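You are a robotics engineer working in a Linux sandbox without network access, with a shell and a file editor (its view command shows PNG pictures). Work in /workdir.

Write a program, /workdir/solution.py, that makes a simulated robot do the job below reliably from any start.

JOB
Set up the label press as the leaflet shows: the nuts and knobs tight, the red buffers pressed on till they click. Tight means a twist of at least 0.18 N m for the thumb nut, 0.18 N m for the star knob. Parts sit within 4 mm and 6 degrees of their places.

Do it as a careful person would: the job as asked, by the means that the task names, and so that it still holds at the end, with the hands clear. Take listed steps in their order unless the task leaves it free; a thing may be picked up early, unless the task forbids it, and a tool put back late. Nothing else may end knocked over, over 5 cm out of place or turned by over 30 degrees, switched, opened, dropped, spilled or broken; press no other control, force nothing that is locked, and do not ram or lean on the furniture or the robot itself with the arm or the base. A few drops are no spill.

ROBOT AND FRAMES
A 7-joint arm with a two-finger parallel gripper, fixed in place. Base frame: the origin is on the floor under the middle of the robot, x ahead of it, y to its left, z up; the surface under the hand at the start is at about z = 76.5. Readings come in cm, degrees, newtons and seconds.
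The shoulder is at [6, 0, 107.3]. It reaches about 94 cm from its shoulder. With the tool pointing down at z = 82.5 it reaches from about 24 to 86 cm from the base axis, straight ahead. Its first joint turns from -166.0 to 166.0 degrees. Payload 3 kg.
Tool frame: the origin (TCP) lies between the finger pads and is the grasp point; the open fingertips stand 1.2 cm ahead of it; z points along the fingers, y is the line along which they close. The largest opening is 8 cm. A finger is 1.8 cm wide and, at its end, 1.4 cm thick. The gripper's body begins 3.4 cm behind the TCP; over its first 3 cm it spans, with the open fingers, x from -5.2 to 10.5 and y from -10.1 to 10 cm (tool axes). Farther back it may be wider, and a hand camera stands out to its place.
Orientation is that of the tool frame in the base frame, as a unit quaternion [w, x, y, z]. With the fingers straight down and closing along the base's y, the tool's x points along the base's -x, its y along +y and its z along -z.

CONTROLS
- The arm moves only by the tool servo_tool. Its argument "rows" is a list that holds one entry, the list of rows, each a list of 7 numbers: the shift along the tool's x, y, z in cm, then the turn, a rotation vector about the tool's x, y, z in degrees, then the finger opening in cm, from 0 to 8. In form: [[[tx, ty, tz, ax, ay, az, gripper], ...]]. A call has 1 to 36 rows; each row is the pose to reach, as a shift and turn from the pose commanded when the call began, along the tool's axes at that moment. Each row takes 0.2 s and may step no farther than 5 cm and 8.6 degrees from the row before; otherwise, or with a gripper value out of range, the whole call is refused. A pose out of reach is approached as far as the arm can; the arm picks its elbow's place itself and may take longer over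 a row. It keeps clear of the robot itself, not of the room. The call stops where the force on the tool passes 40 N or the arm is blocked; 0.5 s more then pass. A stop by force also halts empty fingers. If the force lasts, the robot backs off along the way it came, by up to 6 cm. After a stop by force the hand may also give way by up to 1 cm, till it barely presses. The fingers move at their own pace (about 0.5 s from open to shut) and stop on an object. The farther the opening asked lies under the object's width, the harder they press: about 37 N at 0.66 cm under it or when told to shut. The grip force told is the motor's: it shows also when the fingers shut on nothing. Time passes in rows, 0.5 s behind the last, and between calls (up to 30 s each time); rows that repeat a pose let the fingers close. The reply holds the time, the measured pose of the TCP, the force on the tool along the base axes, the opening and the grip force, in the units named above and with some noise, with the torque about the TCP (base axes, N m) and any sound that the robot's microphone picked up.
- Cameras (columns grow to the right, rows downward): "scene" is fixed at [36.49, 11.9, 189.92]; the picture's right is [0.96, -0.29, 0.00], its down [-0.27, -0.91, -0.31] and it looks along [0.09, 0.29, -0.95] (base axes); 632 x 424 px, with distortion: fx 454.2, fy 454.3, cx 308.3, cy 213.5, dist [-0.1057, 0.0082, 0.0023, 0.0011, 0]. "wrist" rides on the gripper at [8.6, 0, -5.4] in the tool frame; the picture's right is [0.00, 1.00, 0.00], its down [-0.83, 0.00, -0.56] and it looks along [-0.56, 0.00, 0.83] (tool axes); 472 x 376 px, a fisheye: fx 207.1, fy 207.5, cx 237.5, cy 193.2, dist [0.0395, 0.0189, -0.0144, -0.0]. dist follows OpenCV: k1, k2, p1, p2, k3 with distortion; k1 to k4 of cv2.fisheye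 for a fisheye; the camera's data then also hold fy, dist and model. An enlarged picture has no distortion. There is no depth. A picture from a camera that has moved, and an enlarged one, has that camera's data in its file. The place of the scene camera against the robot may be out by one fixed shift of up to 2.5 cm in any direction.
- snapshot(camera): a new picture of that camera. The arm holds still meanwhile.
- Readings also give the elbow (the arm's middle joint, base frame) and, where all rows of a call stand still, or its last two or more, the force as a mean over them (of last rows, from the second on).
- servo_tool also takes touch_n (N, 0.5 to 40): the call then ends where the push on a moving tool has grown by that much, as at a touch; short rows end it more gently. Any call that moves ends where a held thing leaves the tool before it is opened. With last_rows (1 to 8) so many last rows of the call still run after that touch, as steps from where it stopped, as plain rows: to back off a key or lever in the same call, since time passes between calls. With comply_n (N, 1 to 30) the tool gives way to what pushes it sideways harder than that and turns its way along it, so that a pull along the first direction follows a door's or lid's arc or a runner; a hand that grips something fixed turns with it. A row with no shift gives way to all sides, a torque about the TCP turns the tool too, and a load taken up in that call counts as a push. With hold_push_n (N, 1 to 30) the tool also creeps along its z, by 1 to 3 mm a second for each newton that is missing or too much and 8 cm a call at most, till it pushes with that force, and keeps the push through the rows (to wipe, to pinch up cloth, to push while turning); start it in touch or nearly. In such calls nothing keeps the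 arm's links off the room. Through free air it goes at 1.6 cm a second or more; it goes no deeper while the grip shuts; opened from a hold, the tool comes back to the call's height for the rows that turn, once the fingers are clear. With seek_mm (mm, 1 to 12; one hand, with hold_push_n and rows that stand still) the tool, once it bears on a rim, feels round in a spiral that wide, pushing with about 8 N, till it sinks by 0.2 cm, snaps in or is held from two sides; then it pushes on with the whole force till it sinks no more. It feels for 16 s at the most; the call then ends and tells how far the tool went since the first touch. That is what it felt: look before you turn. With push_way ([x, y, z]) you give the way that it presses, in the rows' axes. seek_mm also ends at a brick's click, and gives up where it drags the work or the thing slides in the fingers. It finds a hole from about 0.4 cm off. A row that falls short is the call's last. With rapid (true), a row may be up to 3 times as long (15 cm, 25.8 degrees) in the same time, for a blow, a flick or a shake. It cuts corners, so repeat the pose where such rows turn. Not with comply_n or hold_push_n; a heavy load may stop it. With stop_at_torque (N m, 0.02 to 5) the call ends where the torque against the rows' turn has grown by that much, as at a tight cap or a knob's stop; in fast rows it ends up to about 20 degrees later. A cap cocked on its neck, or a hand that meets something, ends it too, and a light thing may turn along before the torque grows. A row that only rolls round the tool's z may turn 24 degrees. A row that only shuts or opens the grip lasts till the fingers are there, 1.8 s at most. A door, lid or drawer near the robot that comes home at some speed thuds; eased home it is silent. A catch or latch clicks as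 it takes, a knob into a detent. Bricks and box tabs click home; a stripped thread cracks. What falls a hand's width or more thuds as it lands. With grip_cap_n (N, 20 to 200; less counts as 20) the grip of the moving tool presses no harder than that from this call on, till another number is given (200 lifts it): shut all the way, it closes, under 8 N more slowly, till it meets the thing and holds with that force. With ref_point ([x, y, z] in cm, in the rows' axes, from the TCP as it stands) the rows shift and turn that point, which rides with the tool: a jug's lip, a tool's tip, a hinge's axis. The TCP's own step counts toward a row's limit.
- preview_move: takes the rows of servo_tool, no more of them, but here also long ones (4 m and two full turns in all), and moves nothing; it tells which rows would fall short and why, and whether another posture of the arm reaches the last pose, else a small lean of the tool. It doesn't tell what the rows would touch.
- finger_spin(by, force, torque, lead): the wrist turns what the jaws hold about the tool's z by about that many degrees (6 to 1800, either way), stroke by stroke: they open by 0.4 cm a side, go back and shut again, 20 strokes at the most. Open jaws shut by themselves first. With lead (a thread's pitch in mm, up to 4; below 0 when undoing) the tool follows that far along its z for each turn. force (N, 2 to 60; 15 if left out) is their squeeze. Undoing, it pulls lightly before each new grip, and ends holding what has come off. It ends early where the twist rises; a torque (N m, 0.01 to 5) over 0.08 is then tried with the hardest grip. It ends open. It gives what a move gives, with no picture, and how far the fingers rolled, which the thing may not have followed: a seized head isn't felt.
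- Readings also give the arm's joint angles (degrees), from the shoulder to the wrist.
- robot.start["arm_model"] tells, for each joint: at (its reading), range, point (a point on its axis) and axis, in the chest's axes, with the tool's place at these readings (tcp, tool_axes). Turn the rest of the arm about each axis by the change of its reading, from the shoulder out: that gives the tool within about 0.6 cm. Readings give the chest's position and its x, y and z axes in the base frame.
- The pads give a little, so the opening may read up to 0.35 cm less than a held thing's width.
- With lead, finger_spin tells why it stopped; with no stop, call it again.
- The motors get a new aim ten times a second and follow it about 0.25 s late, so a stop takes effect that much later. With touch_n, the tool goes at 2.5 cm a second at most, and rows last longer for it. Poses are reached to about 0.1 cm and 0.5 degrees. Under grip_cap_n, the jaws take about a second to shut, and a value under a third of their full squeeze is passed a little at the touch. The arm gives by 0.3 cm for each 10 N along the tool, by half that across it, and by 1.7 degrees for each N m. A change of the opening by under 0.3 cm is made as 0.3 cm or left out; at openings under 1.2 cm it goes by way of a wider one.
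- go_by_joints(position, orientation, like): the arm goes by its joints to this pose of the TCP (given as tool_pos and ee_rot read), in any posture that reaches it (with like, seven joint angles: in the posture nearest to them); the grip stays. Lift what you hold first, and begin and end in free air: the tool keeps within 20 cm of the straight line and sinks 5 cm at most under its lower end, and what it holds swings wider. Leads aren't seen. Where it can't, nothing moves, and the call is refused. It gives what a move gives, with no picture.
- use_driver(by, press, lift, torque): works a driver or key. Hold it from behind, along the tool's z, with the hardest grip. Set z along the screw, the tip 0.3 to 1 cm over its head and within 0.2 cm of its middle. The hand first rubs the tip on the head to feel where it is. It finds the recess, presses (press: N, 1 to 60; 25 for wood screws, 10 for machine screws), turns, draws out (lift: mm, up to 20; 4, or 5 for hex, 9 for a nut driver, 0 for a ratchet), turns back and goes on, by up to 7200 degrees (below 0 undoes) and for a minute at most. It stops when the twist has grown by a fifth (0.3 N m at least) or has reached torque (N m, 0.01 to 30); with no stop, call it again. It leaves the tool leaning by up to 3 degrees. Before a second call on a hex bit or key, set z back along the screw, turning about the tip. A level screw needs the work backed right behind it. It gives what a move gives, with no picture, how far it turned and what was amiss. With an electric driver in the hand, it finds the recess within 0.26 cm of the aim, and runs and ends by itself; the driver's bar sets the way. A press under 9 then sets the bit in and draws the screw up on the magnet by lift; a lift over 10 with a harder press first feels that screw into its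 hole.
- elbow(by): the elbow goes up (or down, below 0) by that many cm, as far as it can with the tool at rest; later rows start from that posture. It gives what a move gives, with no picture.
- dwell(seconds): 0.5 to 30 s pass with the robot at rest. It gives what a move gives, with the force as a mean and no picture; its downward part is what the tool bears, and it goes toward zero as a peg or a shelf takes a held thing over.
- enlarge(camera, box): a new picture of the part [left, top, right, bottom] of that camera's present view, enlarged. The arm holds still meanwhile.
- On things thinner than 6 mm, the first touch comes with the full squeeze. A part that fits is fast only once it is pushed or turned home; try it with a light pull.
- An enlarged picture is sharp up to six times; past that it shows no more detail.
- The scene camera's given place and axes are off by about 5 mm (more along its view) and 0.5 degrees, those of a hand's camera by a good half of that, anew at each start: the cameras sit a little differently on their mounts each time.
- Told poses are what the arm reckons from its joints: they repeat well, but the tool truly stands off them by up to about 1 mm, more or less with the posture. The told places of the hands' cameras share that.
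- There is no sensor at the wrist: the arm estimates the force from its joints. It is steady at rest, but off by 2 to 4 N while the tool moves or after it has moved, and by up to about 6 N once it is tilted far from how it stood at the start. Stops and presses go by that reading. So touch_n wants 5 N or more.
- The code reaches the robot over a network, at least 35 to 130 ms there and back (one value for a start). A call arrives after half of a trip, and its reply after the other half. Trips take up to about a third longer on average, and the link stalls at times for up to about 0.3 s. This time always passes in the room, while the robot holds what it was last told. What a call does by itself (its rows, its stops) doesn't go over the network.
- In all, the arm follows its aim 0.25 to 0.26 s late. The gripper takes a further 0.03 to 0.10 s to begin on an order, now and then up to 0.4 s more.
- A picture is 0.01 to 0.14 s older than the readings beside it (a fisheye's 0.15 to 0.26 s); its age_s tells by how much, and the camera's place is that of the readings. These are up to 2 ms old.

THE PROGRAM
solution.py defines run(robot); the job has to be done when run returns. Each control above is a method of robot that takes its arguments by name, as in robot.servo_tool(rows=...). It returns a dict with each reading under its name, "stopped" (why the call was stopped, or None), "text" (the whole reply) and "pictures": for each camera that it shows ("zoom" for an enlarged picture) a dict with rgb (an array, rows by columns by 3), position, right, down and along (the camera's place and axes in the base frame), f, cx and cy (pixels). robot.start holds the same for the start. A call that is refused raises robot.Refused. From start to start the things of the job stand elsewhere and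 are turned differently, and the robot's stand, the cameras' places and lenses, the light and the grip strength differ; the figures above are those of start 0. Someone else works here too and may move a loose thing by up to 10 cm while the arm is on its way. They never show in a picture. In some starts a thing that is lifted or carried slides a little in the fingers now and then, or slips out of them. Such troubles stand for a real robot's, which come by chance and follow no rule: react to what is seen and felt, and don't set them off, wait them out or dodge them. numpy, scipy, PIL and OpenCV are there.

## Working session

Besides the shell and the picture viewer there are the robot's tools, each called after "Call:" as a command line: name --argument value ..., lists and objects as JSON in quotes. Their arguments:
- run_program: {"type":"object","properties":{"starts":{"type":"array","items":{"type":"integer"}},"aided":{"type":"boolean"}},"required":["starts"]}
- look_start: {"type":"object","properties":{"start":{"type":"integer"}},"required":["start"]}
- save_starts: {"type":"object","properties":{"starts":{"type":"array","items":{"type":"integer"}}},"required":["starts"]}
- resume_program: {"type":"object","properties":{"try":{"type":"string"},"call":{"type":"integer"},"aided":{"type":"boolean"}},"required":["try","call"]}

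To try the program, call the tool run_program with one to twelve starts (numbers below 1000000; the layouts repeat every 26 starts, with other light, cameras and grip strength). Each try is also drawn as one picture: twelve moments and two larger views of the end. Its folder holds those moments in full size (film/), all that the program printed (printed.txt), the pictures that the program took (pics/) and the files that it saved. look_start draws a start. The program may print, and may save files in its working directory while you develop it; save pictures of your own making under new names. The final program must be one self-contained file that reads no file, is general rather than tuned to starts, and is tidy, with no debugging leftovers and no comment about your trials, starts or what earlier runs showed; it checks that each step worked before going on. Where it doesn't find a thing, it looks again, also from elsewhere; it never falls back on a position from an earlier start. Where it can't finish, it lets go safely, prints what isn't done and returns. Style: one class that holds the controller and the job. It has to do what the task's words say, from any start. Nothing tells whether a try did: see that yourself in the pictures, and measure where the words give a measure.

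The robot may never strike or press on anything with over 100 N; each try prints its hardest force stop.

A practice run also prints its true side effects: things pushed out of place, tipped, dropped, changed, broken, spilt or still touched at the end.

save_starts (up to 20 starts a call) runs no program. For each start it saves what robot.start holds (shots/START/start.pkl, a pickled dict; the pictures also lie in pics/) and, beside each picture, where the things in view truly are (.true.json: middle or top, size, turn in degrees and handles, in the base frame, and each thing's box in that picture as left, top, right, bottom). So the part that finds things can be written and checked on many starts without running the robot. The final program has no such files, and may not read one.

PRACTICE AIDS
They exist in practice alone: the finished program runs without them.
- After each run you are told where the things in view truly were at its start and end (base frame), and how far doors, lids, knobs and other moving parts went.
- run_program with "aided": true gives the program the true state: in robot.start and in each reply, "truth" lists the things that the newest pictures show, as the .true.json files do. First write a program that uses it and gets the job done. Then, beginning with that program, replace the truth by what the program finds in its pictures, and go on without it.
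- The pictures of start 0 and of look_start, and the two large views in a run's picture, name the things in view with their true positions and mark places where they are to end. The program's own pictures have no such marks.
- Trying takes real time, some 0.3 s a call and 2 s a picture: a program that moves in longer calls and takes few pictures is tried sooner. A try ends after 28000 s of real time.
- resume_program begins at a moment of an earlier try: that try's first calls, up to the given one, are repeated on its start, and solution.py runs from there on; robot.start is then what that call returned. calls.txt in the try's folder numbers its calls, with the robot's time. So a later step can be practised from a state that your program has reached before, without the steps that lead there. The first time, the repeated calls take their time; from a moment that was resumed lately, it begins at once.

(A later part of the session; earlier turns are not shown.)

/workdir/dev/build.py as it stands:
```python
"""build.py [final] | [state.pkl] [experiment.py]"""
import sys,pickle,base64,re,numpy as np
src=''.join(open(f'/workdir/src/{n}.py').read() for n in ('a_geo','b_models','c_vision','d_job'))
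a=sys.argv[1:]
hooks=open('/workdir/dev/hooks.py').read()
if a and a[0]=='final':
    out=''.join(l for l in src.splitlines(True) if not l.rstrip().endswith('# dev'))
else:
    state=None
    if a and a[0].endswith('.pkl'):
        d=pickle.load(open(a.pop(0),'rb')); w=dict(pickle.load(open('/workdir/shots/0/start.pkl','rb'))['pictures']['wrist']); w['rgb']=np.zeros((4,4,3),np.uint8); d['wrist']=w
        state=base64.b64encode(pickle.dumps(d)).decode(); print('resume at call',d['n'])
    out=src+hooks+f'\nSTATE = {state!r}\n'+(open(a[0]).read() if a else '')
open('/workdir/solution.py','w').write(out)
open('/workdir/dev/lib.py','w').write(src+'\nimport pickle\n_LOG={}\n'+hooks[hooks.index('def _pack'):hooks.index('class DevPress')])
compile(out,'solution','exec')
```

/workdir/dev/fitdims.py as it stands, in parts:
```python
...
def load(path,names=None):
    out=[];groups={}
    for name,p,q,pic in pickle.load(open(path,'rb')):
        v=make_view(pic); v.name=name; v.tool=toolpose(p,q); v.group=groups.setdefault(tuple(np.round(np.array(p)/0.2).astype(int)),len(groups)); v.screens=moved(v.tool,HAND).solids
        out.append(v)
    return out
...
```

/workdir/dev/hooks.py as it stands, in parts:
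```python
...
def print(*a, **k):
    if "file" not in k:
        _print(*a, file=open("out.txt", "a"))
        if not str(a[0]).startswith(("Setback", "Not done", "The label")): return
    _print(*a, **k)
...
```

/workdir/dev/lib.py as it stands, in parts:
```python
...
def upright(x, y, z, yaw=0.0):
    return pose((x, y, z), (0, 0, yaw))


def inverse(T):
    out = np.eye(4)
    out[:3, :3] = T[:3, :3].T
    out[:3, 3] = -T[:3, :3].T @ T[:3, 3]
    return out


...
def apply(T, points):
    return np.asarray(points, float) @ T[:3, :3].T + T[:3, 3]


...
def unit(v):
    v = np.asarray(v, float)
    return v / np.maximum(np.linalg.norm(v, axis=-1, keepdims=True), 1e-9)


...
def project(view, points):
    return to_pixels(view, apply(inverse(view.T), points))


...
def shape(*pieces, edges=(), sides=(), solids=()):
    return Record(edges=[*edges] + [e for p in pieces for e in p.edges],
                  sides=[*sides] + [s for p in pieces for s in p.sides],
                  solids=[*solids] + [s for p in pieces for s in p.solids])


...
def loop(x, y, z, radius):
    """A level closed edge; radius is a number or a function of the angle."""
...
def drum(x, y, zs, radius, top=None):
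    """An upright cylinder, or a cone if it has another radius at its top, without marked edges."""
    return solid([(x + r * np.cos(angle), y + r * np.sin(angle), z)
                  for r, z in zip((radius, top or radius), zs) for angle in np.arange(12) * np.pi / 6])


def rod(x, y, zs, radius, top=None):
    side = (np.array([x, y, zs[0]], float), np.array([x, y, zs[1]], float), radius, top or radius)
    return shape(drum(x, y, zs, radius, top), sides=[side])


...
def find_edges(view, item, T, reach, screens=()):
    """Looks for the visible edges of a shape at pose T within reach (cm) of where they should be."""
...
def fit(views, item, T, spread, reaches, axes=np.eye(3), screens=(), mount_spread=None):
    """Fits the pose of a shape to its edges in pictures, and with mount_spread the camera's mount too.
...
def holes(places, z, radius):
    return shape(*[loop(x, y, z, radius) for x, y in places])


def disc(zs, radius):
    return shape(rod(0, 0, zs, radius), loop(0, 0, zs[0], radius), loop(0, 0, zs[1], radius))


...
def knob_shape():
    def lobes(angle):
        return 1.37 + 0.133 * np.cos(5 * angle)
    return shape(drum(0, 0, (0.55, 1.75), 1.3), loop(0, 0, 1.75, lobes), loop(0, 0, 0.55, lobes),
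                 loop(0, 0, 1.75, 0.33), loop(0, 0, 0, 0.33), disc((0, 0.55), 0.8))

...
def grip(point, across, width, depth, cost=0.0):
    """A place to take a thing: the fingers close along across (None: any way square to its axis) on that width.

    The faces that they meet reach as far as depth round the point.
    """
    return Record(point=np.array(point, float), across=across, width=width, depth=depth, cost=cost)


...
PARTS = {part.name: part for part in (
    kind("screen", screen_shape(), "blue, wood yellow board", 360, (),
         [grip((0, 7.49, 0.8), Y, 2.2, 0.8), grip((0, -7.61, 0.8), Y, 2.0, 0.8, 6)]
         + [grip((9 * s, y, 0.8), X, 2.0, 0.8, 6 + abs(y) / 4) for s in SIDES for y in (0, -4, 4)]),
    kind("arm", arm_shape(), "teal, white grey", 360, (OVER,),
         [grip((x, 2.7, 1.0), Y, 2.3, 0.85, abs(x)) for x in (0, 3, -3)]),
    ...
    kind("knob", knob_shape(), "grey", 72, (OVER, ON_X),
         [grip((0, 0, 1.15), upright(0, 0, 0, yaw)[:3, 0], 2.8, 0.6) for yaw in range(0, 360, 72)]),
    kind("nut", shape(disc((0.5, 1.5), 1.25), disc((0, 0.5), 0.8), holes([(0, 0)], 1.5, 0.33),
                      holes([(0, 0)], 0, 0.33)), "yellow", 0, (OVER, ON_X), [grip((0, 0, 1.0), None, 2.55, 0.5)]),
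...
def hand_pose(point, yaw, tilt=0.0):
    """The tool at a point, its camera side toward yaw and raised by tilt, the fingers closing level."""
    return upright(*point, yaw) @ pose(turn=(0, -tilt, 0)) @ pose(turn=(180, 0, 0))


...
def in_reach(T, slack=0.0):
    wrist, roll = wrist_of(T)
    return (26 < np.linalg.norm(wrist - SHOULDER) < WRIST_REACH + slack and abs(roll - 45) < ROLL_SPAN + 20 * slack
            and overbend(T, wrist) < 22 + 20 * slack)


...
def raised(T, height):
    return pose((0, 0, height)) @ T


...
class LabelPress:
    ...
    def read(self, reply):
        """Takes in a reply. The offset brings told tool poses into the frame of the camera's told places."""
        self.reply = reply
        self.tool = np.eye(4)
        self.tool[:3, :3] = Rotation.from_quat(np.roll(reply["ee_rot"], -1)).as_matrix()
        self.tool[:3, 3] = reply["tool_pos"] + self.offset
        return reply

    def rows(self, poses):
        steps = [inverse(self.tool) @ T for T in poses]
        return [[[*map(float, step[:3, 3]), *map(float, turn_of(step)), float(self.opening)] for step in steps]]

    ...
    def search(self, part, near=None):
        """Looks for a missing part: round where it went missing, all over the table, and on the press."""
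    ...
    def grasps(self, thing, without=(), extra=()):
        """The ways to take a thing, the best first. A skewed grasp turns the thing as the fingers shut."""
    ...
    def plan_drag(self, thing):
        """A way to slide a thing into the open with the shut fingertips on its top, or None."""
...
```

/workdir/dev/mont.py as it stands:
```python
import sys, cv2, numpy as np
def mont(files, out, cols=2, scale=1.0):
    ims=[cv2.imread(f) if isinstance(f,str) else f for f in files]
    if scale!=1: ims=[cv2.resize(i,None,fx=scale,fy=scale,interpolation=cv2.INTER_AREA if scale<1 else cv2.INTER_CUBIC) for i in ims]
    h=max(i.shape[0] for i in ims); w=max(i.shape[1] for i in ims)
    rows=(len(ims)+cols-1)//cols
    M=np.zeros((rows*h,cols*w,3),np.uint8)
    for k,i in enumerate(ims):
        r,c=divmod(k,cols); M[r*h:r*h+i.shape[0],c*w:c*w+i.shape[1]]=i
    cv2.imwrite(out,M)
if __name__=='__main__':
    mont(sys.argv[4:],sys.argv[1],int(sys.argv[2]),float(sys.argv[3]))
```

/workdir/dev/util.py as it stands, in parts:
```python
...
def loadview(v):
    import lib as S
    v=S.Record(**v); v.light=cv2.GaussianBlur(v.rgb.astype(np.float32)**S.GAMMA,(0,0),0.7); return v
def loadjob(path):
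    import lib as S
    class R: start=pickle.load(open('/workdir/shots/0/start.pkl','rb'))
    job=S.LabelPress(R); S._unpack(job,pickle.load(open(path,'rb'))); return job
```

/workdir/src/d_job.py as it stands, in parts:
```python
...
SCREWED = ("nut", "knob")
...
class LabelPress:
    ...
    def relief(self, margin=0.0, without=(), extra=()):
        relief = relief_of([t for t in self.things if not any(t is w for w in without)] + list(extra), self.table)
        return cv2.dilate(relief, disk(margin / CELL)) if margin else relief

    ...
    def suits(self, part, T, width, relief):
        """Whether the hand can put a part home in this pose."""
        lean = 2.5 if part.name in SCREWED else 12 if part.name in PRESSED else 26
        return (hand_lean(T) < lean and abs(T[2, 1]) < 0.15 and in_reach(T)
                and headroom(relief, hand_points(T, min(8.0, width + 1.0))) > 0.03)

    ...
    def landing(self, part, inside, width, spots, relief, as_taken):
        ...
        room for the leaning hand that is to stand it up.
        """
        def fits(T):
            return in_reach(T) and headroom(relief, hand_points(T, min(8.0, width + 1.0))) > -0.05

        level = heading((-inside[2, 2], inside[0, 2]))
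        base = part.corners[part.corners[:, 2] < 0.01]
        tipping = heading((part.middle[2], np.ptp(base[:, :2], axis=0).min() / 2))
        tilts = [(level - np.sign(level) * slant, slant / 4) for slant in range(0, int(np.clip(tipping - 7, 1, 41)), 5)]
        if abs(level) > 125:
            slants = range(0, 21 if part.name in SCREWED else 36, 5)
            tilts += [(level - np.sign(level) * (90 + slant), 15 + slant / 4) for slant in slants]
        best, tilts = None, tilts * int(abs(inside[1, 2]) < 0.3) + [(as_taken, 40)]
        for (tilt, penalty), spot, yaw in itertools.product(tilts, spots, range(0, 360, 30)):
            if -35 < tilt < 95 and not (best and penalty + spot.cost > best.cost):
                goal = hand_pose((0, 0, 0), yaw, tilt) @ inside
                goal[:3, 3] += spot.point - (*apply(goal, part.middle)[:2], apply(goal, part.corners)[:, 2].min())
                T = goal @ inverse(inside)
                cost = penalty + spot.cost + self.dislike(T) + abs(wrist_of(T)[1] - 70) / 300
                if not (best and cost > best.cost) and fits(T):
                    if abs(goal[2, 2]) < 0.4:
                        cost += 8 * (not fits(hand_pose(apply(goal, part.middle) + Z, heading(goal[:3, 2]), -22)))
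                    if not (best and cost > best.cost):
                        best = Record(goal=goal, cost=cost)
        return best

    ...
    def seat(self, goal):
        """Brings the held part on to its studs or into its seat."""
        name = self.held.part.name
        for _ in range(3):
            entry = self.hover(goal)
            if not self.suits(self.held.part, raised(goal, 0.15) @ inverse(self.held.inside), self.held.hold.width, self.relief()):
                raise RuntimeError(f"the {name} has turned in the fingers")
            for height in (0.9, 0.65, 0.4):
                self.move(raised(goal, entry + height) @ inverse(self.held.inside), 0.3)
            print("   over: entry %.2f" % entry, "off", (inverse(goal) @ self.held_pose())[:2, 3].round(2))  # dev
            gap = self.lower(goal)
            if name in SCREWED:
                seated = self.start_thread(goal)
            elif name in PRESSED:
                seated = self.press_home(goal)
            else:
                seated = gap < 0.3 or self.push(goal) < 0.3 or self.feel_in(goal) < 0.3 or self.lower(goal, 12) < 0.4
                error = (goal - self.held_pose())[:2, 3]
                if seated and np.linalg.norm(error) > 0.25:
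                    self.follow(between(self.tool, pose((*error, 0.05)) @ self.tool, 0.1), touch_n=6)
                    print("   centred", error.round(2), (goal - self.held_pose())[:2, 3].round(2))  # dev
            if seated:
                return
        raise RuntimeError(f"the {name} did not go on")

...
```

```bash
cd /workdir && grep -n -B4 -A3 "passed its limit" runs/024_start80/log.txt | cut -c1-520; for s in 35 36 55 58; do grep -B3 -A1 "passed its limit" runs/021_start$s/out.txt | cut -c1-160; echo; done
```

```text
509-509 servo_tool {'rows': 9, 'touch_n': 7} -> time: 1058.2 | tool_pos: [47.32, 35.43, 82.72] | ee_rot: [0.004, 0.961, 0.277, -0.003] | force: [2.3, 0.4, 1.8] | torque: [-0.17, -0.1, 0.14] | width: 2.79 | grip_force: 38.6 | joint angles: [-4.2, 32.2, 43.1, 125.7, -38.4, 36.5, -145.2] | joints allow a turn about the tool's z of: [330.0, -80.0] | stopped in row 4: the force on the tool changed by as much as was asked; the commanded pose now lies on the row's line, as far along as the tool got
510-510 servo_tool {'rows': 33, 'hold_push_n': 6} -> time: 1065.5 | tool_pos: [47.4, 35.44, 82.66] | ee_rot: [0.005, 0.44, 0.898, 0.001] | force: [0.3, 1.3, 7.1] | torque: [-0.26, 0.1, -0.1] | width: 2.79 | grip_force: 37.8 | joint angles: [46.7, 23.3, -5.7, 128.3, 3.8, 28.2, 90.3] | joints allow a turn about the tool's z of: [70.0, -340.0]
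511-511 servo_tool {'rows': 4} -> time: 1066.9 | tool_pos: [47.35, 35.36, 82.67] | ee_rot: [0.005, 0.44, 0.898, 0.001] | force: [1.9, 1.5, -4.4] | torque: [-0.22, 0.08, -0.11] | width: 2.79 | grip_force: 37.7 | joint angles: [46.7, 23.2, -5.8, 128.5, 3.7, 28.2, 90.4] | joints allow a turn about the tool's z of: [70.0, -340.0]
512-512 servo_tool {'rows': 2} -> time: 1068.0 | tool_pos: [47.36, 35.36, 82.66] | ee_rot: [0.004, 0.44, 0.898, 0.001] | force: [0.8, 0.4, 1.3] | torque: [-0.19, 0.16, -0.1] | width: 2.79 | grip_force: 37.6 | joint angles: [46.6, 23.2, -5.7, 128.4, 3.8, 28.3, 90.3] | joints allow a turn about the tool's z of: [70.0, -340.0]
513:513 servo_tool {'rows': 3} -> time: 1068.9 | tool_pos: [47.32, 35.29, 82.7] | ee_rot: [0.004, 0.44, 0.898, 0.001] | force: [1.0, -0.2, -0.5] | mean force: [-0.5, -0.73, 3.28] | torque: [0.11, -0.16, -0.22] | width: 4.19 | grip_force: 0.1 | joint angles: [46.6, 23.1, -5.7, 128.6, 3.8, 28.3, 90.2] | joints allow a turn about the tool's z of: [60.0, -340.0] | stops so far: 1, the hardest at 40 N | stopped in row 1: the force on the tool passed its limit at 40 N (the readings are from after the stop); the commanded
514-514 servo_tool {'rows': 5} -> time: 1070.5 | tool_pos: [47.31, 35.35, 85.99] | ee_rot: [0.004, 0.44, 0.898, 0.0] | force: [0.7, 0.6, -2.1] | torque: [-0.16, -0.05, -0.09] | width: 4.99 | grip_force: 0.1 | joint angles: [47.0, 18.7, -6.2, 128.9, 2.9, 32.3, 90.9] | joints allow a turn about the tool's z of: [60.0, -340.0] | stops so far: 1, the hardest at 40 N
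515-515 servo_tool {'rows': 3} -> time: 1072.0 | tool_pos: [47.31, 35.35, 85.98] | ee_rot: [0.004, 0.44, 0.898, 0.0] | force: [0.6, 0.6, -2.2] | mean force: [0.62, 0.61, -2.13] | torque: [-0.15, -0.07, -0.08] | width: 8.0 | grip_force: 0.1 | joint angles: [47.0, 18.7, -6.2, 128.9, 2.9, 32.3, 90.9] | joints allow a turn about the tool's z of: [60.0, -340.0] | stops so far: 1, the hardest at 40 N
516-516 servo_tool {'rows': 3} -> time: 1073.2 | tool_pos: [47.31, 35.35, 85.98] | ee_rot: [0.004, 0.44, 0.898, 0.0] | force: [0.7, 0.6, -2.1] | mean force: [0.63, 0.58, -2.14] | torque: [-0.16, -0.07, -0.09] | width: 8.0 | grip_force: 0.1 | joint angles: [47.0, 18.7, -6.2, 128.9, 2.9, 32.3, 90.9] | joints allow a turn about the tool's z of: [60.0, -340.0] | stops so far: 1, the hardest at 40 N
  pick strap support 0.95 [ 0.03 -0.09  0.07] tilt 0 roll -85 w 6.2 cost 2.2
   width 6.16 grip 37.7 F [1.3, 0.5, -0.5] at [-0.02  0.    0.86]
   in hand 0.97 [-0.05  0.03 -0.05  0.09 -0.45 -0.14] | free 0.97 [ 0.08  0.04 -0.13] [ 0.1 -0.1 -0.1] 
   stopped: stopped in row 10: the force on the tool passed its limit at 40 N (the readings are from after the stop); the commanded pose is now the measured one
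   lowered: gap 0.05 off [ 0.02 -0.01] [-0.   0.  -0.1] F [0.0, -0.8, 0.1] 
--
   lowered: gap 0.65 off [-0.06  0.12] [ 0.2  0.1 -0. ] F [-1.6, -0.9, 1.5] 
   rolled: gap 0.57 off [-0.21 -0.03] F [-0.7, -3.6, 3.8]
   pulled: rise 0.04 F [-0.3, 0.0, -5.9]
   stopped: stopped in row 1: the force on the tool passed its limit at 40 N (the readings are from after the stop); the commanded pose is now the measured one 
   placed support 0.88 [-0.02 -0.03  0.58] [  0.7  -0.2 174.5]

  pick peg support 0.89 [0.07 0.01 0.04] tilt 0 roll -95 w 1.5 cost 1.8
   width 1.36 grip 27.2 F [-1.3, -3.3, 1.1] at [-0.07 -0.    0.46]
   in hand 0.78 [ 0.02  0.03  0.01 -0.   -0.01 -0.03] | free 0.81 [-0.09  0.03  0.18] [-0.  -3.8 -0.1] 
   stopped: stopped in row 11: the force on the tool passed its limit at 40 N (the readings are from after the stop); the commanded pose is now the measured one
   lowered: gap -0.03 off [0.01 0.04] [ 0.1  0.1 -0.1] F [-2.9, -0.4, -0.7] 

   in hand 0.90 [-0.1   0.07 -0.03  0.23 -0.45 -0.03] | free 0.90 [-0.03  0.08 -0.07] [ 0.2 -0.3 -0. ] 
   over: entry 0.55 off [-0.08  0.01]
   lowered: gap 0.72 off [ 0.07 -0.03] [-0.3 -0.3  0.2] F [0.9, 1.3, -2.4] 
   stopped: stopped in row 18: the force on the tool passed its limit at 40 N (the readings are from after the stop); the commanded pose is now the measured one
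   rolled: gap 0.64 off [0.07 0.09] F [-1.2, 0.7, -1.9]

   in hand 0.84 [-0.09  0.09 -0.03  0.07 -0.66 -0.01] | free 0.86 [ 0.02  0.07 -0.1 ] [ 0.7 -0.8 -0. ] 
   over: entry 0.60 off [ 0.09 -0.02]
   lowered: gap 0.46 off [-0.03  0.07] [-0.1  0.1 -0. ] F [-0.5, 0.4, -0.9] 
   stopped: stopped in row 21: the force on the tool passed its limit at 40 N (the readings are from after the stop); the commanded pose is now the measured one
   rolled: gap 0.44 off [-0.18  0.18] F [-1.2, 2.3, -1.0]
```

```bash
cd /workdir && python3 - <<'E'
import sys; sys.path.insert(0,'dev')
from util import *
import lib as S
for z in (75.8,77.7,79.5,80.5):
    out=[]
    for tilt in (20,30,35,40,45,50,55,60):
        r=max([r for r in np.arange(70,100,0.1) if S.in_reach(S.hand_pose((6+r,0,z),0,tilt))],default=0)
        out.append((tilt,round(float(r),1)))
    print(z,out)
E
python3 - <<'E'
import pickle
d=pickle.load(open('/workdir/shots/0/start.pkl','rb'))
for j in d['arm_model']['joints'] if 'joints' in d['arm_model'] else d['arm_model'].items(): print(j)
E
```

```text
75.8 [(20, 85.3), (30, 87.2), (35, 87.9), (40, 88.4), (45, 88.6), (50, 88.6), (55, 88.3), (60, 87.8)]
77.7 [(20, 85.7), (30, 87.7), (35, 88.4), (40, 88.9), (45, 89.2), (50, 89.3), (55, 89.1), (60, 88.6)]
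79.5 [(20, 86.0), (30, 88.1), (35, 88.8), (40, 89.4), (45, 89.7), (50, 89.8), (55, 89.7), (60, 89.3)]
80.5 [(20, 86.1), (30, 88.3), (35, 89.1), (40, 89.6), (45, 90.0), (50, 90.1), (55, 90.0), (60, 89.7)]
('at', [57.62, -6.7, 0.3, 120.61, 0.04, 66.09, 57.8])
('range', [[-164.0, 164.0], [-99.0, 99.0], [-164.0, 164.0], [6.0, 174.0], [-164.0, 164.0], [-33.0, 179.0], [-209.0, 119.0]])
('point', [[6.0, 0.0, 0.0], [6.0, 0.0, 0.0], [4.02, -3.11, 31.38], [8.38, 3.83, 32.35], [28.8, 36.4, 24.33], [28.8, 36.4, 24.33], [33.48, 43.86, 13.63]])
('axis', [[0.0, 0.0, 1.0], [-0.8445, 0.5356, 0.0], [-0.0625, -0.0986, 0.9932], [-0.8473, 0.5312, -0.0006], [0.4858, 0.7744, -0.4053], [-0.8471, 0.5314, 0.0], [0.0, 0.0001, -1.0]])
('slides', [False, False, False, False, False, False, False])
('tcp', [33.48, 43.86, 3.63])
('tool_axes', [[-1.0, -0.0017, 0.0], [-0.0017, 1.0, 0.0001], [0.0, 0.0001, -1.0]])
```

```bash
cd /workdir && cat > dev/t15.py <<'E'
import re,glob,collections,sys,numpy as np
R=collections.defaultdict(list); S=collections.defaultdict(list)
for f in sorted(sum((glob.glob(f'runs/{n}_*/out.txt') for n in sys.argv[1:]),[])):
    L=open(f).read().split('\n'); name=None; tilt=0
    for i,l in enumerate(L):
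        m=re.match(r'  pick (\w+).* tilt (\d+)',l)
        if m: name,tilt=m[1],int(m[2])
        m=re.match(r'   in hand ([\d.]+) \[(.*?)\] \| free ([\d.]+) \[(.*?)\] \[(.*?)\]',l)
        if m and tilt<1:
            firm=np.array(m[2].split(),float); fr=np.array(m[4].split(),float)
            gap=next((float(re.search(r'gap (\S+)',x)[1]) for x in L[i+1:i+3] if 'lowered' in x),np.nan)
            R[name].append([float(m[1]),float(m[3]),firm[0],firm[2],fr[0],fr[2],gap]); 
            if 'SLID' in l: S[f[5:-8]].append((name,*R[name][-1]))
for n,r in R.items():
    r=np.array(r); print('%-9s n=%3d'%(n,len(r)),'firm sup %.2f free sup %.2f firm x %.2f z %.2f | free x %.2f z %.2f gap %.2f'%tuple(np.nanmedian(r,0)),' mad free x %.2f z %.2f'%tuple(1.48*np.median(np.abs(r-np.median(r,0)),0)[4:6]))
for k,v in S.items():
    for x in v: print(k,x[0],np.array(x[1:]).round(2))
E
python3 dev/t15.py 024 021
```

```text
arm       n= 24 firm sup 0.92 free sup 0.93 firm x 0.01 z -0.02 | free x 0.02 z -0.08 gap 0.02  mad free x 0.04 z 0.04
strap     n= 49 firm sup 0.92 free sup 0.92 firm x -0.02 z -0.04 | free x 0.07 z -0.10 gap 0.09  mad free x 0.06 z 0.04
nut       n= 50 firm sup 0.90 free sup 0.90 firm x -0.04 z 0.00 | free x -0.01 z 0.01 gap 0.60  mad free x 0.17 z 0.13
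platen    n= 23 firm sup 0.98 free sup 0.98 firm x -0.02 z -0.02 | free x -0.01 z -0.03 gap 0.05  mad free x 0.04 z 0.04
buffer    n= 44 firm sup 0.84 free sup 0.84 firm x -0.11 z -0.03 | free x -0.02 z -0.08 gap 0.81  mad free x 0.04 z 0.05
block     n= 44 firm sup 0.92 free sup 0.91 firm x -0.01 z -0.02 | free x 0.01 z -0.04 gap 0.06  mad free x 0.04 z 0.04
peg       n= 57 firm sup 0.92 free sup 0.93 firm x -0.09 z -0.01 | free x -0.06 z -0.07 gap 1.20  mad free x 0.06 z 0.06
clamp     n= 22 firm sup 0.96 free sup 0.95 firm x -0.04 z -0.01 | free x -0.01 z -0.03 gap 0.03  mad free x 0.04 z 0.05
knob      n= 50 firm sup 0.84 free sup 0.89 firm x -0.07 z -0.03 | free x 0.08 z -0.12 gap 0.65  mad free x 0.09 z 0.06
squeegee  n= 20 firm sup 0.94 free sup 0.93 firm x 0.01 z 0.00 | free x 0.09 z -0.12 gap 0.01  mad free x 0.05 z 0.04
screen    n= 15 firm sup 0.95 free sup 0.95 firm x -0.03 z -0.01 | free x -0.02 z -0.03 gap 0.01  mad free x 0.03 z 0.06
pot       n= 15 firm sup 0.75 free sup 0.80 firm x -0.12 z 0.01 | free x -0.22 z 0.05 gap 0.00  mad free x 0.04 z 0.03
021_start28 peg [ 0.82  0.9  -0.19 -0.05 -0.02 -0.18  0.06]
021_start28 peg [ 0.79  0.87 -0.01  0.03 -0.15  0.19  0.08]
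021_start31 peg [ 0.4   0.92  0.08  0.   -0.26  0.38  0.12]
021_start35 screen [ 0.6   0.88  0.04  0.01 -0.02  0.37  0.06]
021_start35 pot [ 0.66  0.79 -0.05  0.01 -0.14  0.05  0.63]
021_start36 peg [ 0.49  0.83 -0.02  0.   -0.07  0.61 -0.03]
021_start36 peg [ 0.13  0.93 -0.07 -0.   -0.06  0.87  1.2 ]
021_start36 knob [ 0.66  0.73  0.04 -0.    0.06 -0.02   nan]
021_start52 peg [0.05 0.59 0.12 0.   0.42 1.52 0.52]
021_start55 knob [ 0.71  0.81 -0.1  -0.01 -0.06 -0.06  0.04]
021_start55 pot [ 0.69  0.8  -0.01  0.03 -0.15  0.09 -0.07]
021_start63 block [ 0.86  0.98 -0.03 -0.02 -0.   -0.07  3.79]
021_start64 peg [0.12 0.68 0.08 0.01 0.51 1.7  0.26]
021_start67 peg [ 0.12  0.97  0.03 -0.    0.13  1.41  0.  ]
024_start78 knob [ 0.83  0.92 -0.11 -0.04  0.1  -0.16  0.77]
024_start80 block [ 0.33  0.94 -0.05  0.   -0.89  0.01 -0.01]
024_start80 strap [ 0.51  0.93 -0.01 -0.01  0.15  0.09  0.09]
024_start80 platen [ 0.47  1.    0.15  0.01 -0.01  0.49  0.03]
024_start80 knob [ 0.82  0.92 -0.13 -0.03  0.13 -0.17  0.76]
024_start80 knob [ 0.82  0.9  -0.2  -0.04  0.22 -0.27  0.79]
024_start81 knob [ 0.46  0.72 -0.13 -0.01  0.28 -0.26  0.25]
024_start81 knob [ 0.78  0.88 -0.15 -0.04  0.04 -0.15  0.73]
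024_start81 knob [ 0.84  0.94  0.01 -0.02  0.19 -0.12  0.73]
024_start83 platen [ 0.59  0.99  0.18  0.02 -0.11  0.54  0.01]
024_start83 knob [ 0.85  0.93 -0.03 -0.03  0.16 -0.14  0.74]
024_start84 nut [ 0.8   0.93 -0.06 -0.02  0.3  -0.24  0.6 ]
024_start84 peg [ 0.13  0.96  0.12  0.   -0.12  1.15  0.04]
024_start84 peg [ 0.21  0.92  0.05  0.   -0.02  0.66  1.27]
024_start84 knob [ 0.79  0.89 -0.1  -0.03  0.2  -0.19  0.75]
024_start84 knob [ 0.83  0.92 -0.09 -0.03  0.07 -0.12  0.7 ]
024_start84 pot [ 0.73  0.85 -0.14  0.02 -0.3   0.1  -0.12]
024_start86 knob [ 0.81  0.89  0.06 -0.02  0.24 -0.12  0.77]
024_start86 knob [ 0.73  0.84 -0.07 -0.02  0.08 -0.1   0.74]
024_start87 peg [ 0.57  0.97 -0.03 -0.01 -0.28  0.25  0.03]
024_start87 screen [0.54 0.9  0.16 0.01 0.   0.65 0.01]
024_start87 knob [ 0.86  0.93 -0.02 -0.03  0.15 -0.12  0.73]
024_start87 pot [ 0.7   0.82 -0.01  0.04 -0.15  0.11 -0.03]
024_start88 buffer [ 0.1   0.83 -0.04 -0.   -0.26 -0.15  0.98]
024_start88 knob [ 0.78  0.89 -0.03 -0.04  0.24 -0.17  0.74]
024_start90 knob [ 0.83  0.91 -0.03 -0.03  0.14 -0.13  0.72]
024_start90 knob [ 0.8   0.89 -0.13 -0.04  0.03 -0.13  0.76]
024_start90 pot [ 0.7   0.81 -0.07  0.   -0.23  0.08 -0.02]
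024_start91 strap [0.66 0.83 0.17 0.03 0.11 0.16 0.16]
024_start91 knob [ 0.82  0.93 -0.14 -0.04  0.22 -0.23   nan]
024_start92 buffer [ 0.6   0.81 -0.15 -0.01  0.01 -0.2   0.85]
024_start92 knob [ 0.78  0.87 -0.12 -0.04  0.11 -0.17  0.77]
024_start92 knob [ 0.79  0.9  -0.04 -0.04  0.22 -0.18  0.85]
024_start93 block [ 0.13  0.89 -0.08 -0.01  0.9   1.39  4.9 ]
024_start93 block [ 0.57  0.91  0.09  0.    0.43 -0.17   nan]
024_start93 knob [ 0.73  0.85 -0.03 -0.03  0.19 -0.16  0.13]
024_start93 knob [ 0.79  0.88 -0.1  -0.03  0.12 -0.15  0.72]
```

```bash
cd /workdir && cat > dev/t16.py <<'E'
import sys; sys.path.insert(0,'dev')
from util import *
import lib as S
from lib import shape,drum,loop,disc,rod,holes
name=sys.argv[1]
def knob(p):
    r,a,top,low,h,a2=p
    lob=lambda t: r+a*np.cos(5*t)+a2*np.cos(10*t)
    return shape(drum(0,0,(low,top),1.3),loop(0,0,top,lob),loop(0,0,low,lob),loop(0,0,top,h),loop(0,0,0,0.33),disc((0,low),0.8))
def pot(p):
    rb,rl,low,top=p
    return shape(rod(0,0,(0,low),rb),loop(0,0,0,rb),disc((low,top),rl))
def nut(p):
    r,top,low,h=p
    return shape(disc((low,top),r),disc((0,low),0.8),holes([(0,0)],top,h),holes([(0,0)],0,0.33))
def buffer(p):
    r,top=p
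    return shape(disc((0,top),r),holes([(0,0)],0,0.3))
make,p={'knob':(knob,[1.37,0.133,1.75,0.55,0.33,0]),'pot':(pot,[1.98,2.1,3.2,4.18]),'nut':(nut,[1.25,1.5,0.5,0.33]),'buffer':(buffer,[0.8,1.8])}[name]
D=[]
for kind in ('pick','check_hold'):
  n=0
  for f in sorted(glob.glob(f'runs/024_*/f*_{kind}_{name}.pkl')):
    d=pickle.load(open(f,'rb'))
    if d['out'].support>0.65 and d['out'].T[2,2]>0.99 and n<14 and hash(f)%1==0:
        D.append((kind,loadview(d['views'][0]),d)); n+=1
def score(p):
    it=make(p); out=[]
    for kind,v,d in D:
        if kind=='pick': r=S.fit([v],it,d['T'],(0.2,0.2,0,0,0,3),(0.3,0.2,0.1,0.06),screens=d['k'].get('screens',()))
        else: r=S.fit([v],it,d['T'],(0.3,0.1,0.02,1,1,2),(0.3,0.2,0.12,0.08,0.05),d['tool'][:3,:3])
        e=S.find_edges(v,it,r.T,0.08,v.hand); px=S.project(v,S.apply(r.T,e.points))
        miss=np.abs(((px-e.pixels)*e.across).sum(1)/e.scale)
        out.append((r.support,np.mean(e.strength*np.exp(-(miss/0.03)**2)),r.change[0] if kind!='pick' else np.nan))
    return np.nanmean(out,0)
best=score(p); print(len(D),p,best.round(3))
for step in (0.04,0.02,0.01):
  for rep in range(2):
    for i in range(len(p)):
        for s in (1,-1):
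            q=list(p); q[i]=round(q[i]+s*step,3); sc=score(q)
            if sc[1]>best[1]+1e-3: p,best=q,sc; break
  print(p,best.round(3),flush=True)
E
export OMP_NUM_THREADS=1 OPENBLAS_NUM_THREADS=1; (python3 dev/t16.py knob > /tmp/k.txt; python3 dev/t16.py buffer >> /tmp/k.txt) & (python3 dev/t16.py pot; python3 dev/t16.py nut) > /tmp/p.txt; wait; cat /tmp/k.txt /tmp/p.txt; grep -h -A6 '"name": "star knob"' shots/0/pics/000_scene.true.json | head -0; python3 - <<'E'
import json
seen=set()
for t in json.load(open('/workdir/shots/0/pics/000_scene.true.json'))['things']:
    if t['name'] not in seen: seen.add(t['name']); print(t['name'],t.get('size'))
E
```

```text
28 [1.37, 0.133, 1.75, 0.55, 0.33, 0] [ 0.861  0.715 -0.101]
[1.37, 0.133, 1.79, 0.55, 0.33, 0] [ 0.894  0.777 -0.053]
[1.37, 0.133, 1.81, 0.59, 0.33, 0] [ 0.894  0.81  -0.009]
[1.38, 0.133, 1.81, 0.61, 0.34, 0] [ 0.886  0.826 -0.001]
28 [0.8, 1.8] [ 0.911  0.797 -0.159]
[0.8, 1.8] [ 0.911  0.797 -0.159]
[0.8, 1.82] [ 0.912  0.832 -0.151]
[0.8, 1.82] [ 0.912  0.832 -0.151]
25 [1.98, 2.1, 3.2, 4.18] [ 0.803  0.555 -0.104]
[1.94, 2.1, 3.2, 4.14] [ 0.793  0.605 -0.114]
[1.98, 2.1, 3.2, 4.14] [ 0.825  0.61  -0.136]
[2.0, 2.1, 3.2, 4.14] [ 0.81   0.615 -0.15 ]
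28 [1.25, 1.5, 0.5, 0.33] [ 0.872  0.641 -0.02 ]
[1.21, 1.54, 0.54, 0.33] [0.911 0.694 0.011]
[1.21, 1.54, 0.54, 0.33] [0.911 0.694 0.011]
[1.23, 1.53, 0.54, 0.34] [0.916 0.708 0.007]
bearing block [2.2, 6.2, 3.0]
bearing strap [2.2, 6.2, 1.0]
guide peg [1.5, 1.5, 5.4]
hinge arm [20.0, 7.7, 3.8]
label platen [11.0, 5.6, 1.6]
label screen [20.0, 17.2, 1.6]
screen clamp [11.0, 2.0, 1.0]
label squeegee [8.0, 1.8, 5.5]
sealed ink pot [4.2, 4.2, 4.2]
thumb nut [2.6, 2.6, 1.5]
rubber buffer [1.6, 1.6, 1.8]
```

```bash
cd /workdir && cat > /tmp/e.py <<'E'
import sys; sys.path.insert(0,'dev'); from ed import *
sub(M,'''        return 1.37 + 0.133 * np.cos(5 * angle)
    return shape(drum(0, 0, (0.55, 1.75), 1.3), loop(0, 0, 1.75, lobes), loop(0, 0, 0.55, lobes),
                 loop(0, 0, 1.75, 0.33), loop(0, 0, 0, 0.33), disc((0, 0.55), 0.8))''','''        return 1.375 + 0.133 * np.cos(5 * angle)
    return shape(drum(0, 0, (0.6, 1.8), 1.3), loop(0, 0, 1.8, lobes), loop(0, 0, 0.6, lobes),
                 loop(0, 0, 1.8, 0.33), loop(0, 0, 0, 0.33), disc((0, 0.6), 0.8))''')
sub(M,'''grip((0, 0, 1.15), upright''','''grip((0, 0, 1.2), upright''')
sub(M,'''disc((0.5, 1.5), 1.25), disc((0, 0.5), 0.8), holes([(0, 0)], 1.5, 0.33)''','''disc((0.52, 1.52), 1.24), disc((0, 0.52), 0.8), holes([(0, 0)], 1.52, 0.33)''')
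sub(J,'''        tilts = [(level - np.sign(level) * slant, slant / 4) for slant in range(0, int(np.clip(tipping - 7, 1, 41)), 5)]
        if abs(level) > 125:
            slants = range(0, 21 if part.name in SCREWED else 36, 5)
            tilts += [(level - np.sign(level) * (90 + slant), 15 + slant / 4) for slant in slants]
        best, tilts = None, tilts * int(abs(inside[1, 2]) < 0.3) + [(as_taken, 40)]
        for (tilt, penalty), spot, yaw in itertools.product(tilts, spots, range(0, 360, 30)):
            if -35 < tilt < 95 and not (best and penalty + spot.cost > best.cost):
                goal = hand_pose((0, 0, 0), yaw, tilt) @ inside
                goal[:3, 3] += spot.point - (*apply(goal, part.middle)[:2], apply(goal, part.corners)[:, 2].min())
''','''        slants = [(slant, slant / 4) for slant in range(0, int(np.clip(tipping - 7, 1, 41)), 5)]
        if abs(level) > 125:
            slants += [(90 + slant, 15 + slant / 4) for slant in range(0, 21 if part.name in SCREWED else 36, 5)]
        ways = [(level - np.sign(level) * slant, 0, penalty) for slant, penalty in slants if abs(inside[1, 2]) < 0.3]
        best, ways = None, ways + [(as_taken, 0, 40), (as_taken, 0.6, 60)]
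        for (tilt, gap, penalty), spot, yaw in itertools.product(ways, spots, range(0, 360, 30)):
            if -35 < tilt < 95 and not (best and penalty + spot.cost > best.cost):
                goal = hand_pose((0, 0, 0), yaw, tilt) @ inside
                foot = (*apply(goal, part.middle)[:2], apply(goal, part.corners)[:, 2].min() - gap)
                goal[:3, 3] += spot.point - foot
''')
sub(J,'''            if not self.suits(self.held.part, raised(goal, 0.15) @ inverse(self.held.inside), self.held.hold.width, self.relief()):
''','''            hand = raised(goal, 0.6 if name in SCREWED else 0.25) @ inverse(self.held.inside)
            if not self.suits(self.held.part, hand, self.held.hold.width, self.relief()):
''')
E
python3 /tmp/e.py && python3 dev/build.py && sed -n '/    def landing/,/return best/p' src/d_job.py; sed -n 12,30p runs/024_start93/out.txt | cut -c1-200; grep -B4 -A8 "nut lies the other" runs/024_start78/out.txt | cut -c1-160;  grep -B3 -A5 "nut is not" runs/024_start90/out.txt | cut -c1-160
```

```text
    def landing(self, part, inside, width, spots, relief, as_taken):
        """The best way to set a held part down on one of the spots, or None.

        It is stood upright, or at a slant from which it falls upright. Failing that, a part that is upside down
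        is laid on its side, or the part is put down with the hand tilted as it was taken; a lying part is given
        room for the leaning hand that is to stand it up.
        """
        def fits(T):
            return in_reach(T) and headroom(relief, hand_points(T, min(8.0, width + 1.0))) > -0.05

        level = heading((-inside[2, 2], inside[0, 2]))
        base = part.corners[part.corners[:, 2] < 0.01]
        tipping = heading((part.middle[2], np.ptp(base[:, :2], axis=0).min() / 2))
        slants = [(slant, slant / 4) for slant in range(0, int(np.clip(tipping - 7, 1, 41)), 5)]
        if abs(level) > 125:
            slants += [(90 + slant, 15 + slant / 4) for slant in range(0, 21 if part.name in SCREWED else 36, 5)]
        ways = [(level - np.sign(level) * slant, 0, penalty) for slant, penalty in slants if abs(inside[1, 2]) < 0.3]
        best, ways = None, ways + [(as_taken, 0, 40), (as_taken, 0.6, 60)]
        for (tilt, gap, penalty), spot, yaw in itertools.product(ways, spots, range(0, 360, 30)):
            if -35 < tilt < 95 and not (best and penalty + spot.cost > best.cost):
                goal = hand_pose((0, 0, 0), yaw, tilt) @ inside
                foot = (*apply(goal, part.middle)[:2], apply(goal, part.corners)[:, 2].min() - gap)
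                goal[:3, 3] += spot.point - foot
                T = goal @ inverse(inside)
                cost = penalty + spot.cost + self.dislike(T) + abs(wrist_of(T)[1] - 70) / 300
                if not (best and cost > best.cost) and fits(T):
                    if abs(goal[2, 2]) < 0.4:
                        cost += 8 * (not fits(hand_pose(apply(goal, part.middle) + Z, heading(goal[:3, 2]), -22)))
                    if not (best and cost > best.cost):
                        best = Record(goal=goal, cost=cost)
        return best
   placed support 0.91 [-0.   -0.01  0.01] [ 0.  -0.1 -0.3]
STEP 1 block t 122.0 call 67 cpu 20
  pick block tilt 0 roll 66 w 6.2 cost 0.0
  confirm block support 0.91 [ 0.03  0.08 -0.  ] [-108, -108]
   width 6.18 grip 27.4 F [-1.4, 0.5, 1.1] at [-0.04  0.    0.01]
   in hand 0.13 [-0.08 -0.   -0.01  0.2   0.08 -0.25] | free 0.89 [0.9  0.   1.39] [ 0.4 18.2 -0.2] SLID
   over: entry 4.60 off [-0.01  0.02]
   lowered: gap 4.90 off [ 0.   -0.01] [-0.  0. -0.] F [-1.3, 1.3, 2.6] 
   push: gap 4.88 off [ 0.02 -0.07] F [-2.5, 2.1, 7.7]
   seek: gap 4.83 off [0.21 0.08] F [-1.2, -1.7, 7.8] []
   lowered: gap 4.82 off [0.08 0.07] [-0.  -0.1  0.3] F [-2.5, 0.3, 3.4] 
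   in hand 0.57 [ 0.09  0.02  0.    0.17  0.27 -0.36] | free 0.91 [ 0.43  0.01 -0.17] [ 0.5  9.8 -0.2] SLID
Setback: the block has turned in the fingers
   in hand 0.88 [-0.02 -0.02 -0.02 -0.17 -0.52 -0.02] | free 0.94 [ 0.02 -0.01 -0.05] [-0.3  0.1 -0.1] 
   lowered: gap 0.14 off [-0.02  0.02] [ 0.  -0.1  0.3] F [-2.2, 0.2, 0.7] 
STEP 1 block t 185.2 call 98 cpu 24
  pick block tilt 0 roll 138 w 6.2 cost 0.2
  confirm block support 0.70 [-0.01 -0.05  0.07] [-81, -81]
   width 6.18 grip 27.2 F [-0.7, -0.9, 1.2] at [-0.05 -0.    0.28]
STEP 6 nut t 545.0 call 267 cpu 77
  shifting nut
  pick nut tilt 10 roll 81 w 2.55 cost 1.5
  confirm nut support 0.41 [ 0.03 -0.05 -0.  ] [105, 106]
Setback: the nut lies the other way up
STEP 6 nut t 561.3 call 277 cpu 83
  shifting nut
  pick nut tilt 45 roll 48 w 2.55 cost 7.1
  confirm nut support 0.77 [-0.11  0.05  0.  ] []
   width 2.48 grip 34.8 F [-0.4, 1.0, -1.1] at [-0.97  0.    0.97]
   in hand 0.93 [-0.01  0.02 -0.    0.15 -0.26  0.62] | free 0.94 [-0.01  0.02  0.  ] [ 0.5 -0.6  0.5] 
   lowered: gap 0.17 off [ 0.   -0.15] [-0.2 -0.2  0. ] F [-0.7, 1.4, -1.1] 
STEP 6 nut t 596.3 call 296 cpu 89
STEP 6 nut t 500.7 call 236 cpu 50
  pick nut tilt 0 roll -0 w 2.55 cost 0.4
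  confirm nut support 0.00 [0. 0. 0.] [-51, -51]
Setback: the nut is not where it was
STEP 6 nut t 520.1 call 246 cpu 54
  shifting nut
  pick nut tilt 10 roll 36 w 2.55 cost 2.0
  confirm nut support 0.85 [-0.04  0.07 -0.  ] [-157, -154]
   width 2.47 grip 43.1 F [1.7, -0.5, 1.8] at [0.21 0.   1.16]
```

```bash
cd /workdir && cat > dev/t17.py <<'E'
import sys,time; sys.path.insert(0,'dev')
from util import *
import lib as S
job=loadjob(sorted(glob.glob('runs/024_start86/state_*step0.pkl'))[0])
job.things=[t for t in job.things if t.fixed]
for name in sys.argv[1:]:
    part=S.PARTS[name]; out=[]
    for yaw in ((0,) if part.period<90 else (0,45,90)):
        s=''
        for r in (87,88,88.5,89,89.5,90,90.5,91):
            p=S.SHOULDER*(1,1,0)+r*S.unit((86.4,19.6,0))
            th=S.Record(part=part,T=S.upright(p[0],p[1],job.table,12.8+yaw),fixed=False,quality=1.0); job.things.append(th)
            s+='G' if job.grasps(th) else 'd' if name not in S.TIPPY and job.plan_drag(th) else '-'
            job.things.pop()
        out.append(s)
    print(name,out,flush=True)
E
python3 dev/t17.py nut knob buffer peg pot > /tmp/a.txt & python3 dev/t17.py block strap squeegee platen > /tmp/b.txt; wait; cat /tmp/a.txt /tmp/b.txt; python3 - <<'E'
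import json,numpy as np,glob
rs=[]
for f in glob.glob('/workdir/shots/*/pics/000_*.true.json'):
    for t in json.load(open(f))['things']:
        c=t['centre']; rs.append((round(float(np.hypot(c[0]-6,c[1])),1),t['name'],f.split('/')[3]))
print(sorted(set(x for x in rs if x[1] not in('leaflet',)),reverse=True)[:22])
E
```

```text
nut ['GGGd----']
knob ['GGGd----']
buffer ['GGGd----']
peg ['GGGGG---']
pot ['GGGGd---']
block ['GGGdd---', 'GGGGGGGd', 'GGGGGGGG']
strap ['GGG-----', 'GGGGGGdd', 'GGGGGGGG']
squeegee ['GGGGGGGG', 'GGGGGGGG', 'GG------']
platen ['GGGGGGGG', 'GGGGGddd', 'dddd----']
[(89.3, 'sealed ink pot', '12'), (88.8, 'bearing block', '6'), (88.6, 'sealed ink pot', '8'), (88.3, 'bearing strap', '0'), (88.2, 'sealed ink pot', '5'), (87.3, 'bearing block', '5'), (87.1, 'label squeegee', '15'), (85.1, 'sealed ink pot', '11'), (84.9, 'label screen', '0'), (84.2, 'bearing block', '2'), (84.1, 'label screen', '3'), (84.0, 'bearing strap', '5'), (83.2, 'label screen', '11'), (83.1, 'label screen', '1'), (82.8, 'thumb nut', '6'), (82.1, 'sealed ink pot', '2'), (82.0, 'bearing block', '4'), (81.9, 'rubber buffer', '3'), (81.9, 'label screen', '14'), (81.9, 'guide peg', '14'), (81.7, 'label screen', '15'), (81.6, 'rubber buffer', '8')]
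```

```bash
cd /workdir && python3 - <<'E'
import glob,re,collections
picks=collections.Counter(); slips=collections.Counter(); rows=[]
for f in sorted(glob.glob('runs/0*/out.txt')):
    L=open(f).read().split('\n'); name=None; n=0
    for i,l in enumerate(L):
        m=re.match(r'  pick (\w+)',l)
        if m: name=m[1]; picks[name]+=1; n+=1
        if 'held thing left' in l:
            slips[name]+=1; rows.append((f[5:-8],name,n,re.search(r'row (\d+)',l)[1],L[i-1][:12].strip()))
print({k:(slips[k],picks[k]) for k in picks}); 
for r in rows: print(r)
E
```

```text
{'block': (5, 144), 'arm': (0, 53), 'strap': (7, 173), 'nut': (2, 127), 'platen': (4, 47), 'buffer': (1, 89), 'peg': (3, 124), 'screen': (0, 46), 'clamp': (1, 40), 'knob': (0, 94), 'pot': (2, 37), 'squeegee': (0, 33)}
('016_start0', 'strap', 4, '4', 'width 6.1')
('016_start0', 'strap', 6, '21', 'width 2.0')
('017_start36', 'peg', 14, '16', 'width 1.4')
('017_start38', 'strap', 5, '6', 'width 2.1')
('017_start39', 'peg', 14, '4', 'width 1.4')
('019_start35', 'strap', 6, '7', 'width 6.1')
('019_start36', 'block', 1, '2', 'in hand 0')
('019_start36', 'strap', 4, '4', 'width 6.1')
('019_start58', 'block', 3, '4', 'width 6.1')
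('019_start67', 'block', 1, '4', 'width 6.2')
('019_start67', 'strap', 5, '14', 'width 6.1')
('021_start35', 'block', 4, '4', 'width 6.1')
('021_start35', 'nut', 14, '4', 'width 2.5')
('021_start58', 'platen', 14, '6', 'width 5.5')
('021_start58', 'buffer', 17, '9', 'width 1.3')
('021_start67', 'platen', 11, '4', 'width 5.5')
('024_start78', 'nut', 7, '11', 'width 2.3')
('024_start78', 'platen', 13, '4', 'width 5.5')
('024_start78', 'pot', 23, '4', 'width 4.0')
('024_start80', 'strap', 6, '4', 'width 2.1')
('024_start81', 'block', 1, '5', 'width 6.1')
('024_start81', 'platen', 11, '8', 'width 5.5')
('024_start86', 'pot', 17, '4', 'width 4.0')
('024_start87', 'clamp', 17, '5', 'width 1.9')
('024_start93', 'peg', 13, '18', 'width 1.4')
```

```bash
cd /workdir && ls && wc -l src/*.py solution.py && ls runs | tail -30
```

```text
dev
pics
runs
shots
solution.py
src
src_bak_017
src_bak_021
start0
   319 src/a_geo.py
   296 src/b_models.py
   255 src/c_vision.py
   992 src/d_job.py
  1988 solution.py
  3850 total
019_start61
019_start64
019_start67
020_start1
021_start27
021_start28
021_start31
021_start33
021_start35
021_start36
021_start52
021_start55
021_start58
021_start63
021_start64
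021_start67
022_start33
023_start33
024_start78
024_start80
024_start81
024_start83
024_start84
024_start86
024_start87
024_start88
024_start90
024_start91
024_start92
024_start93
```

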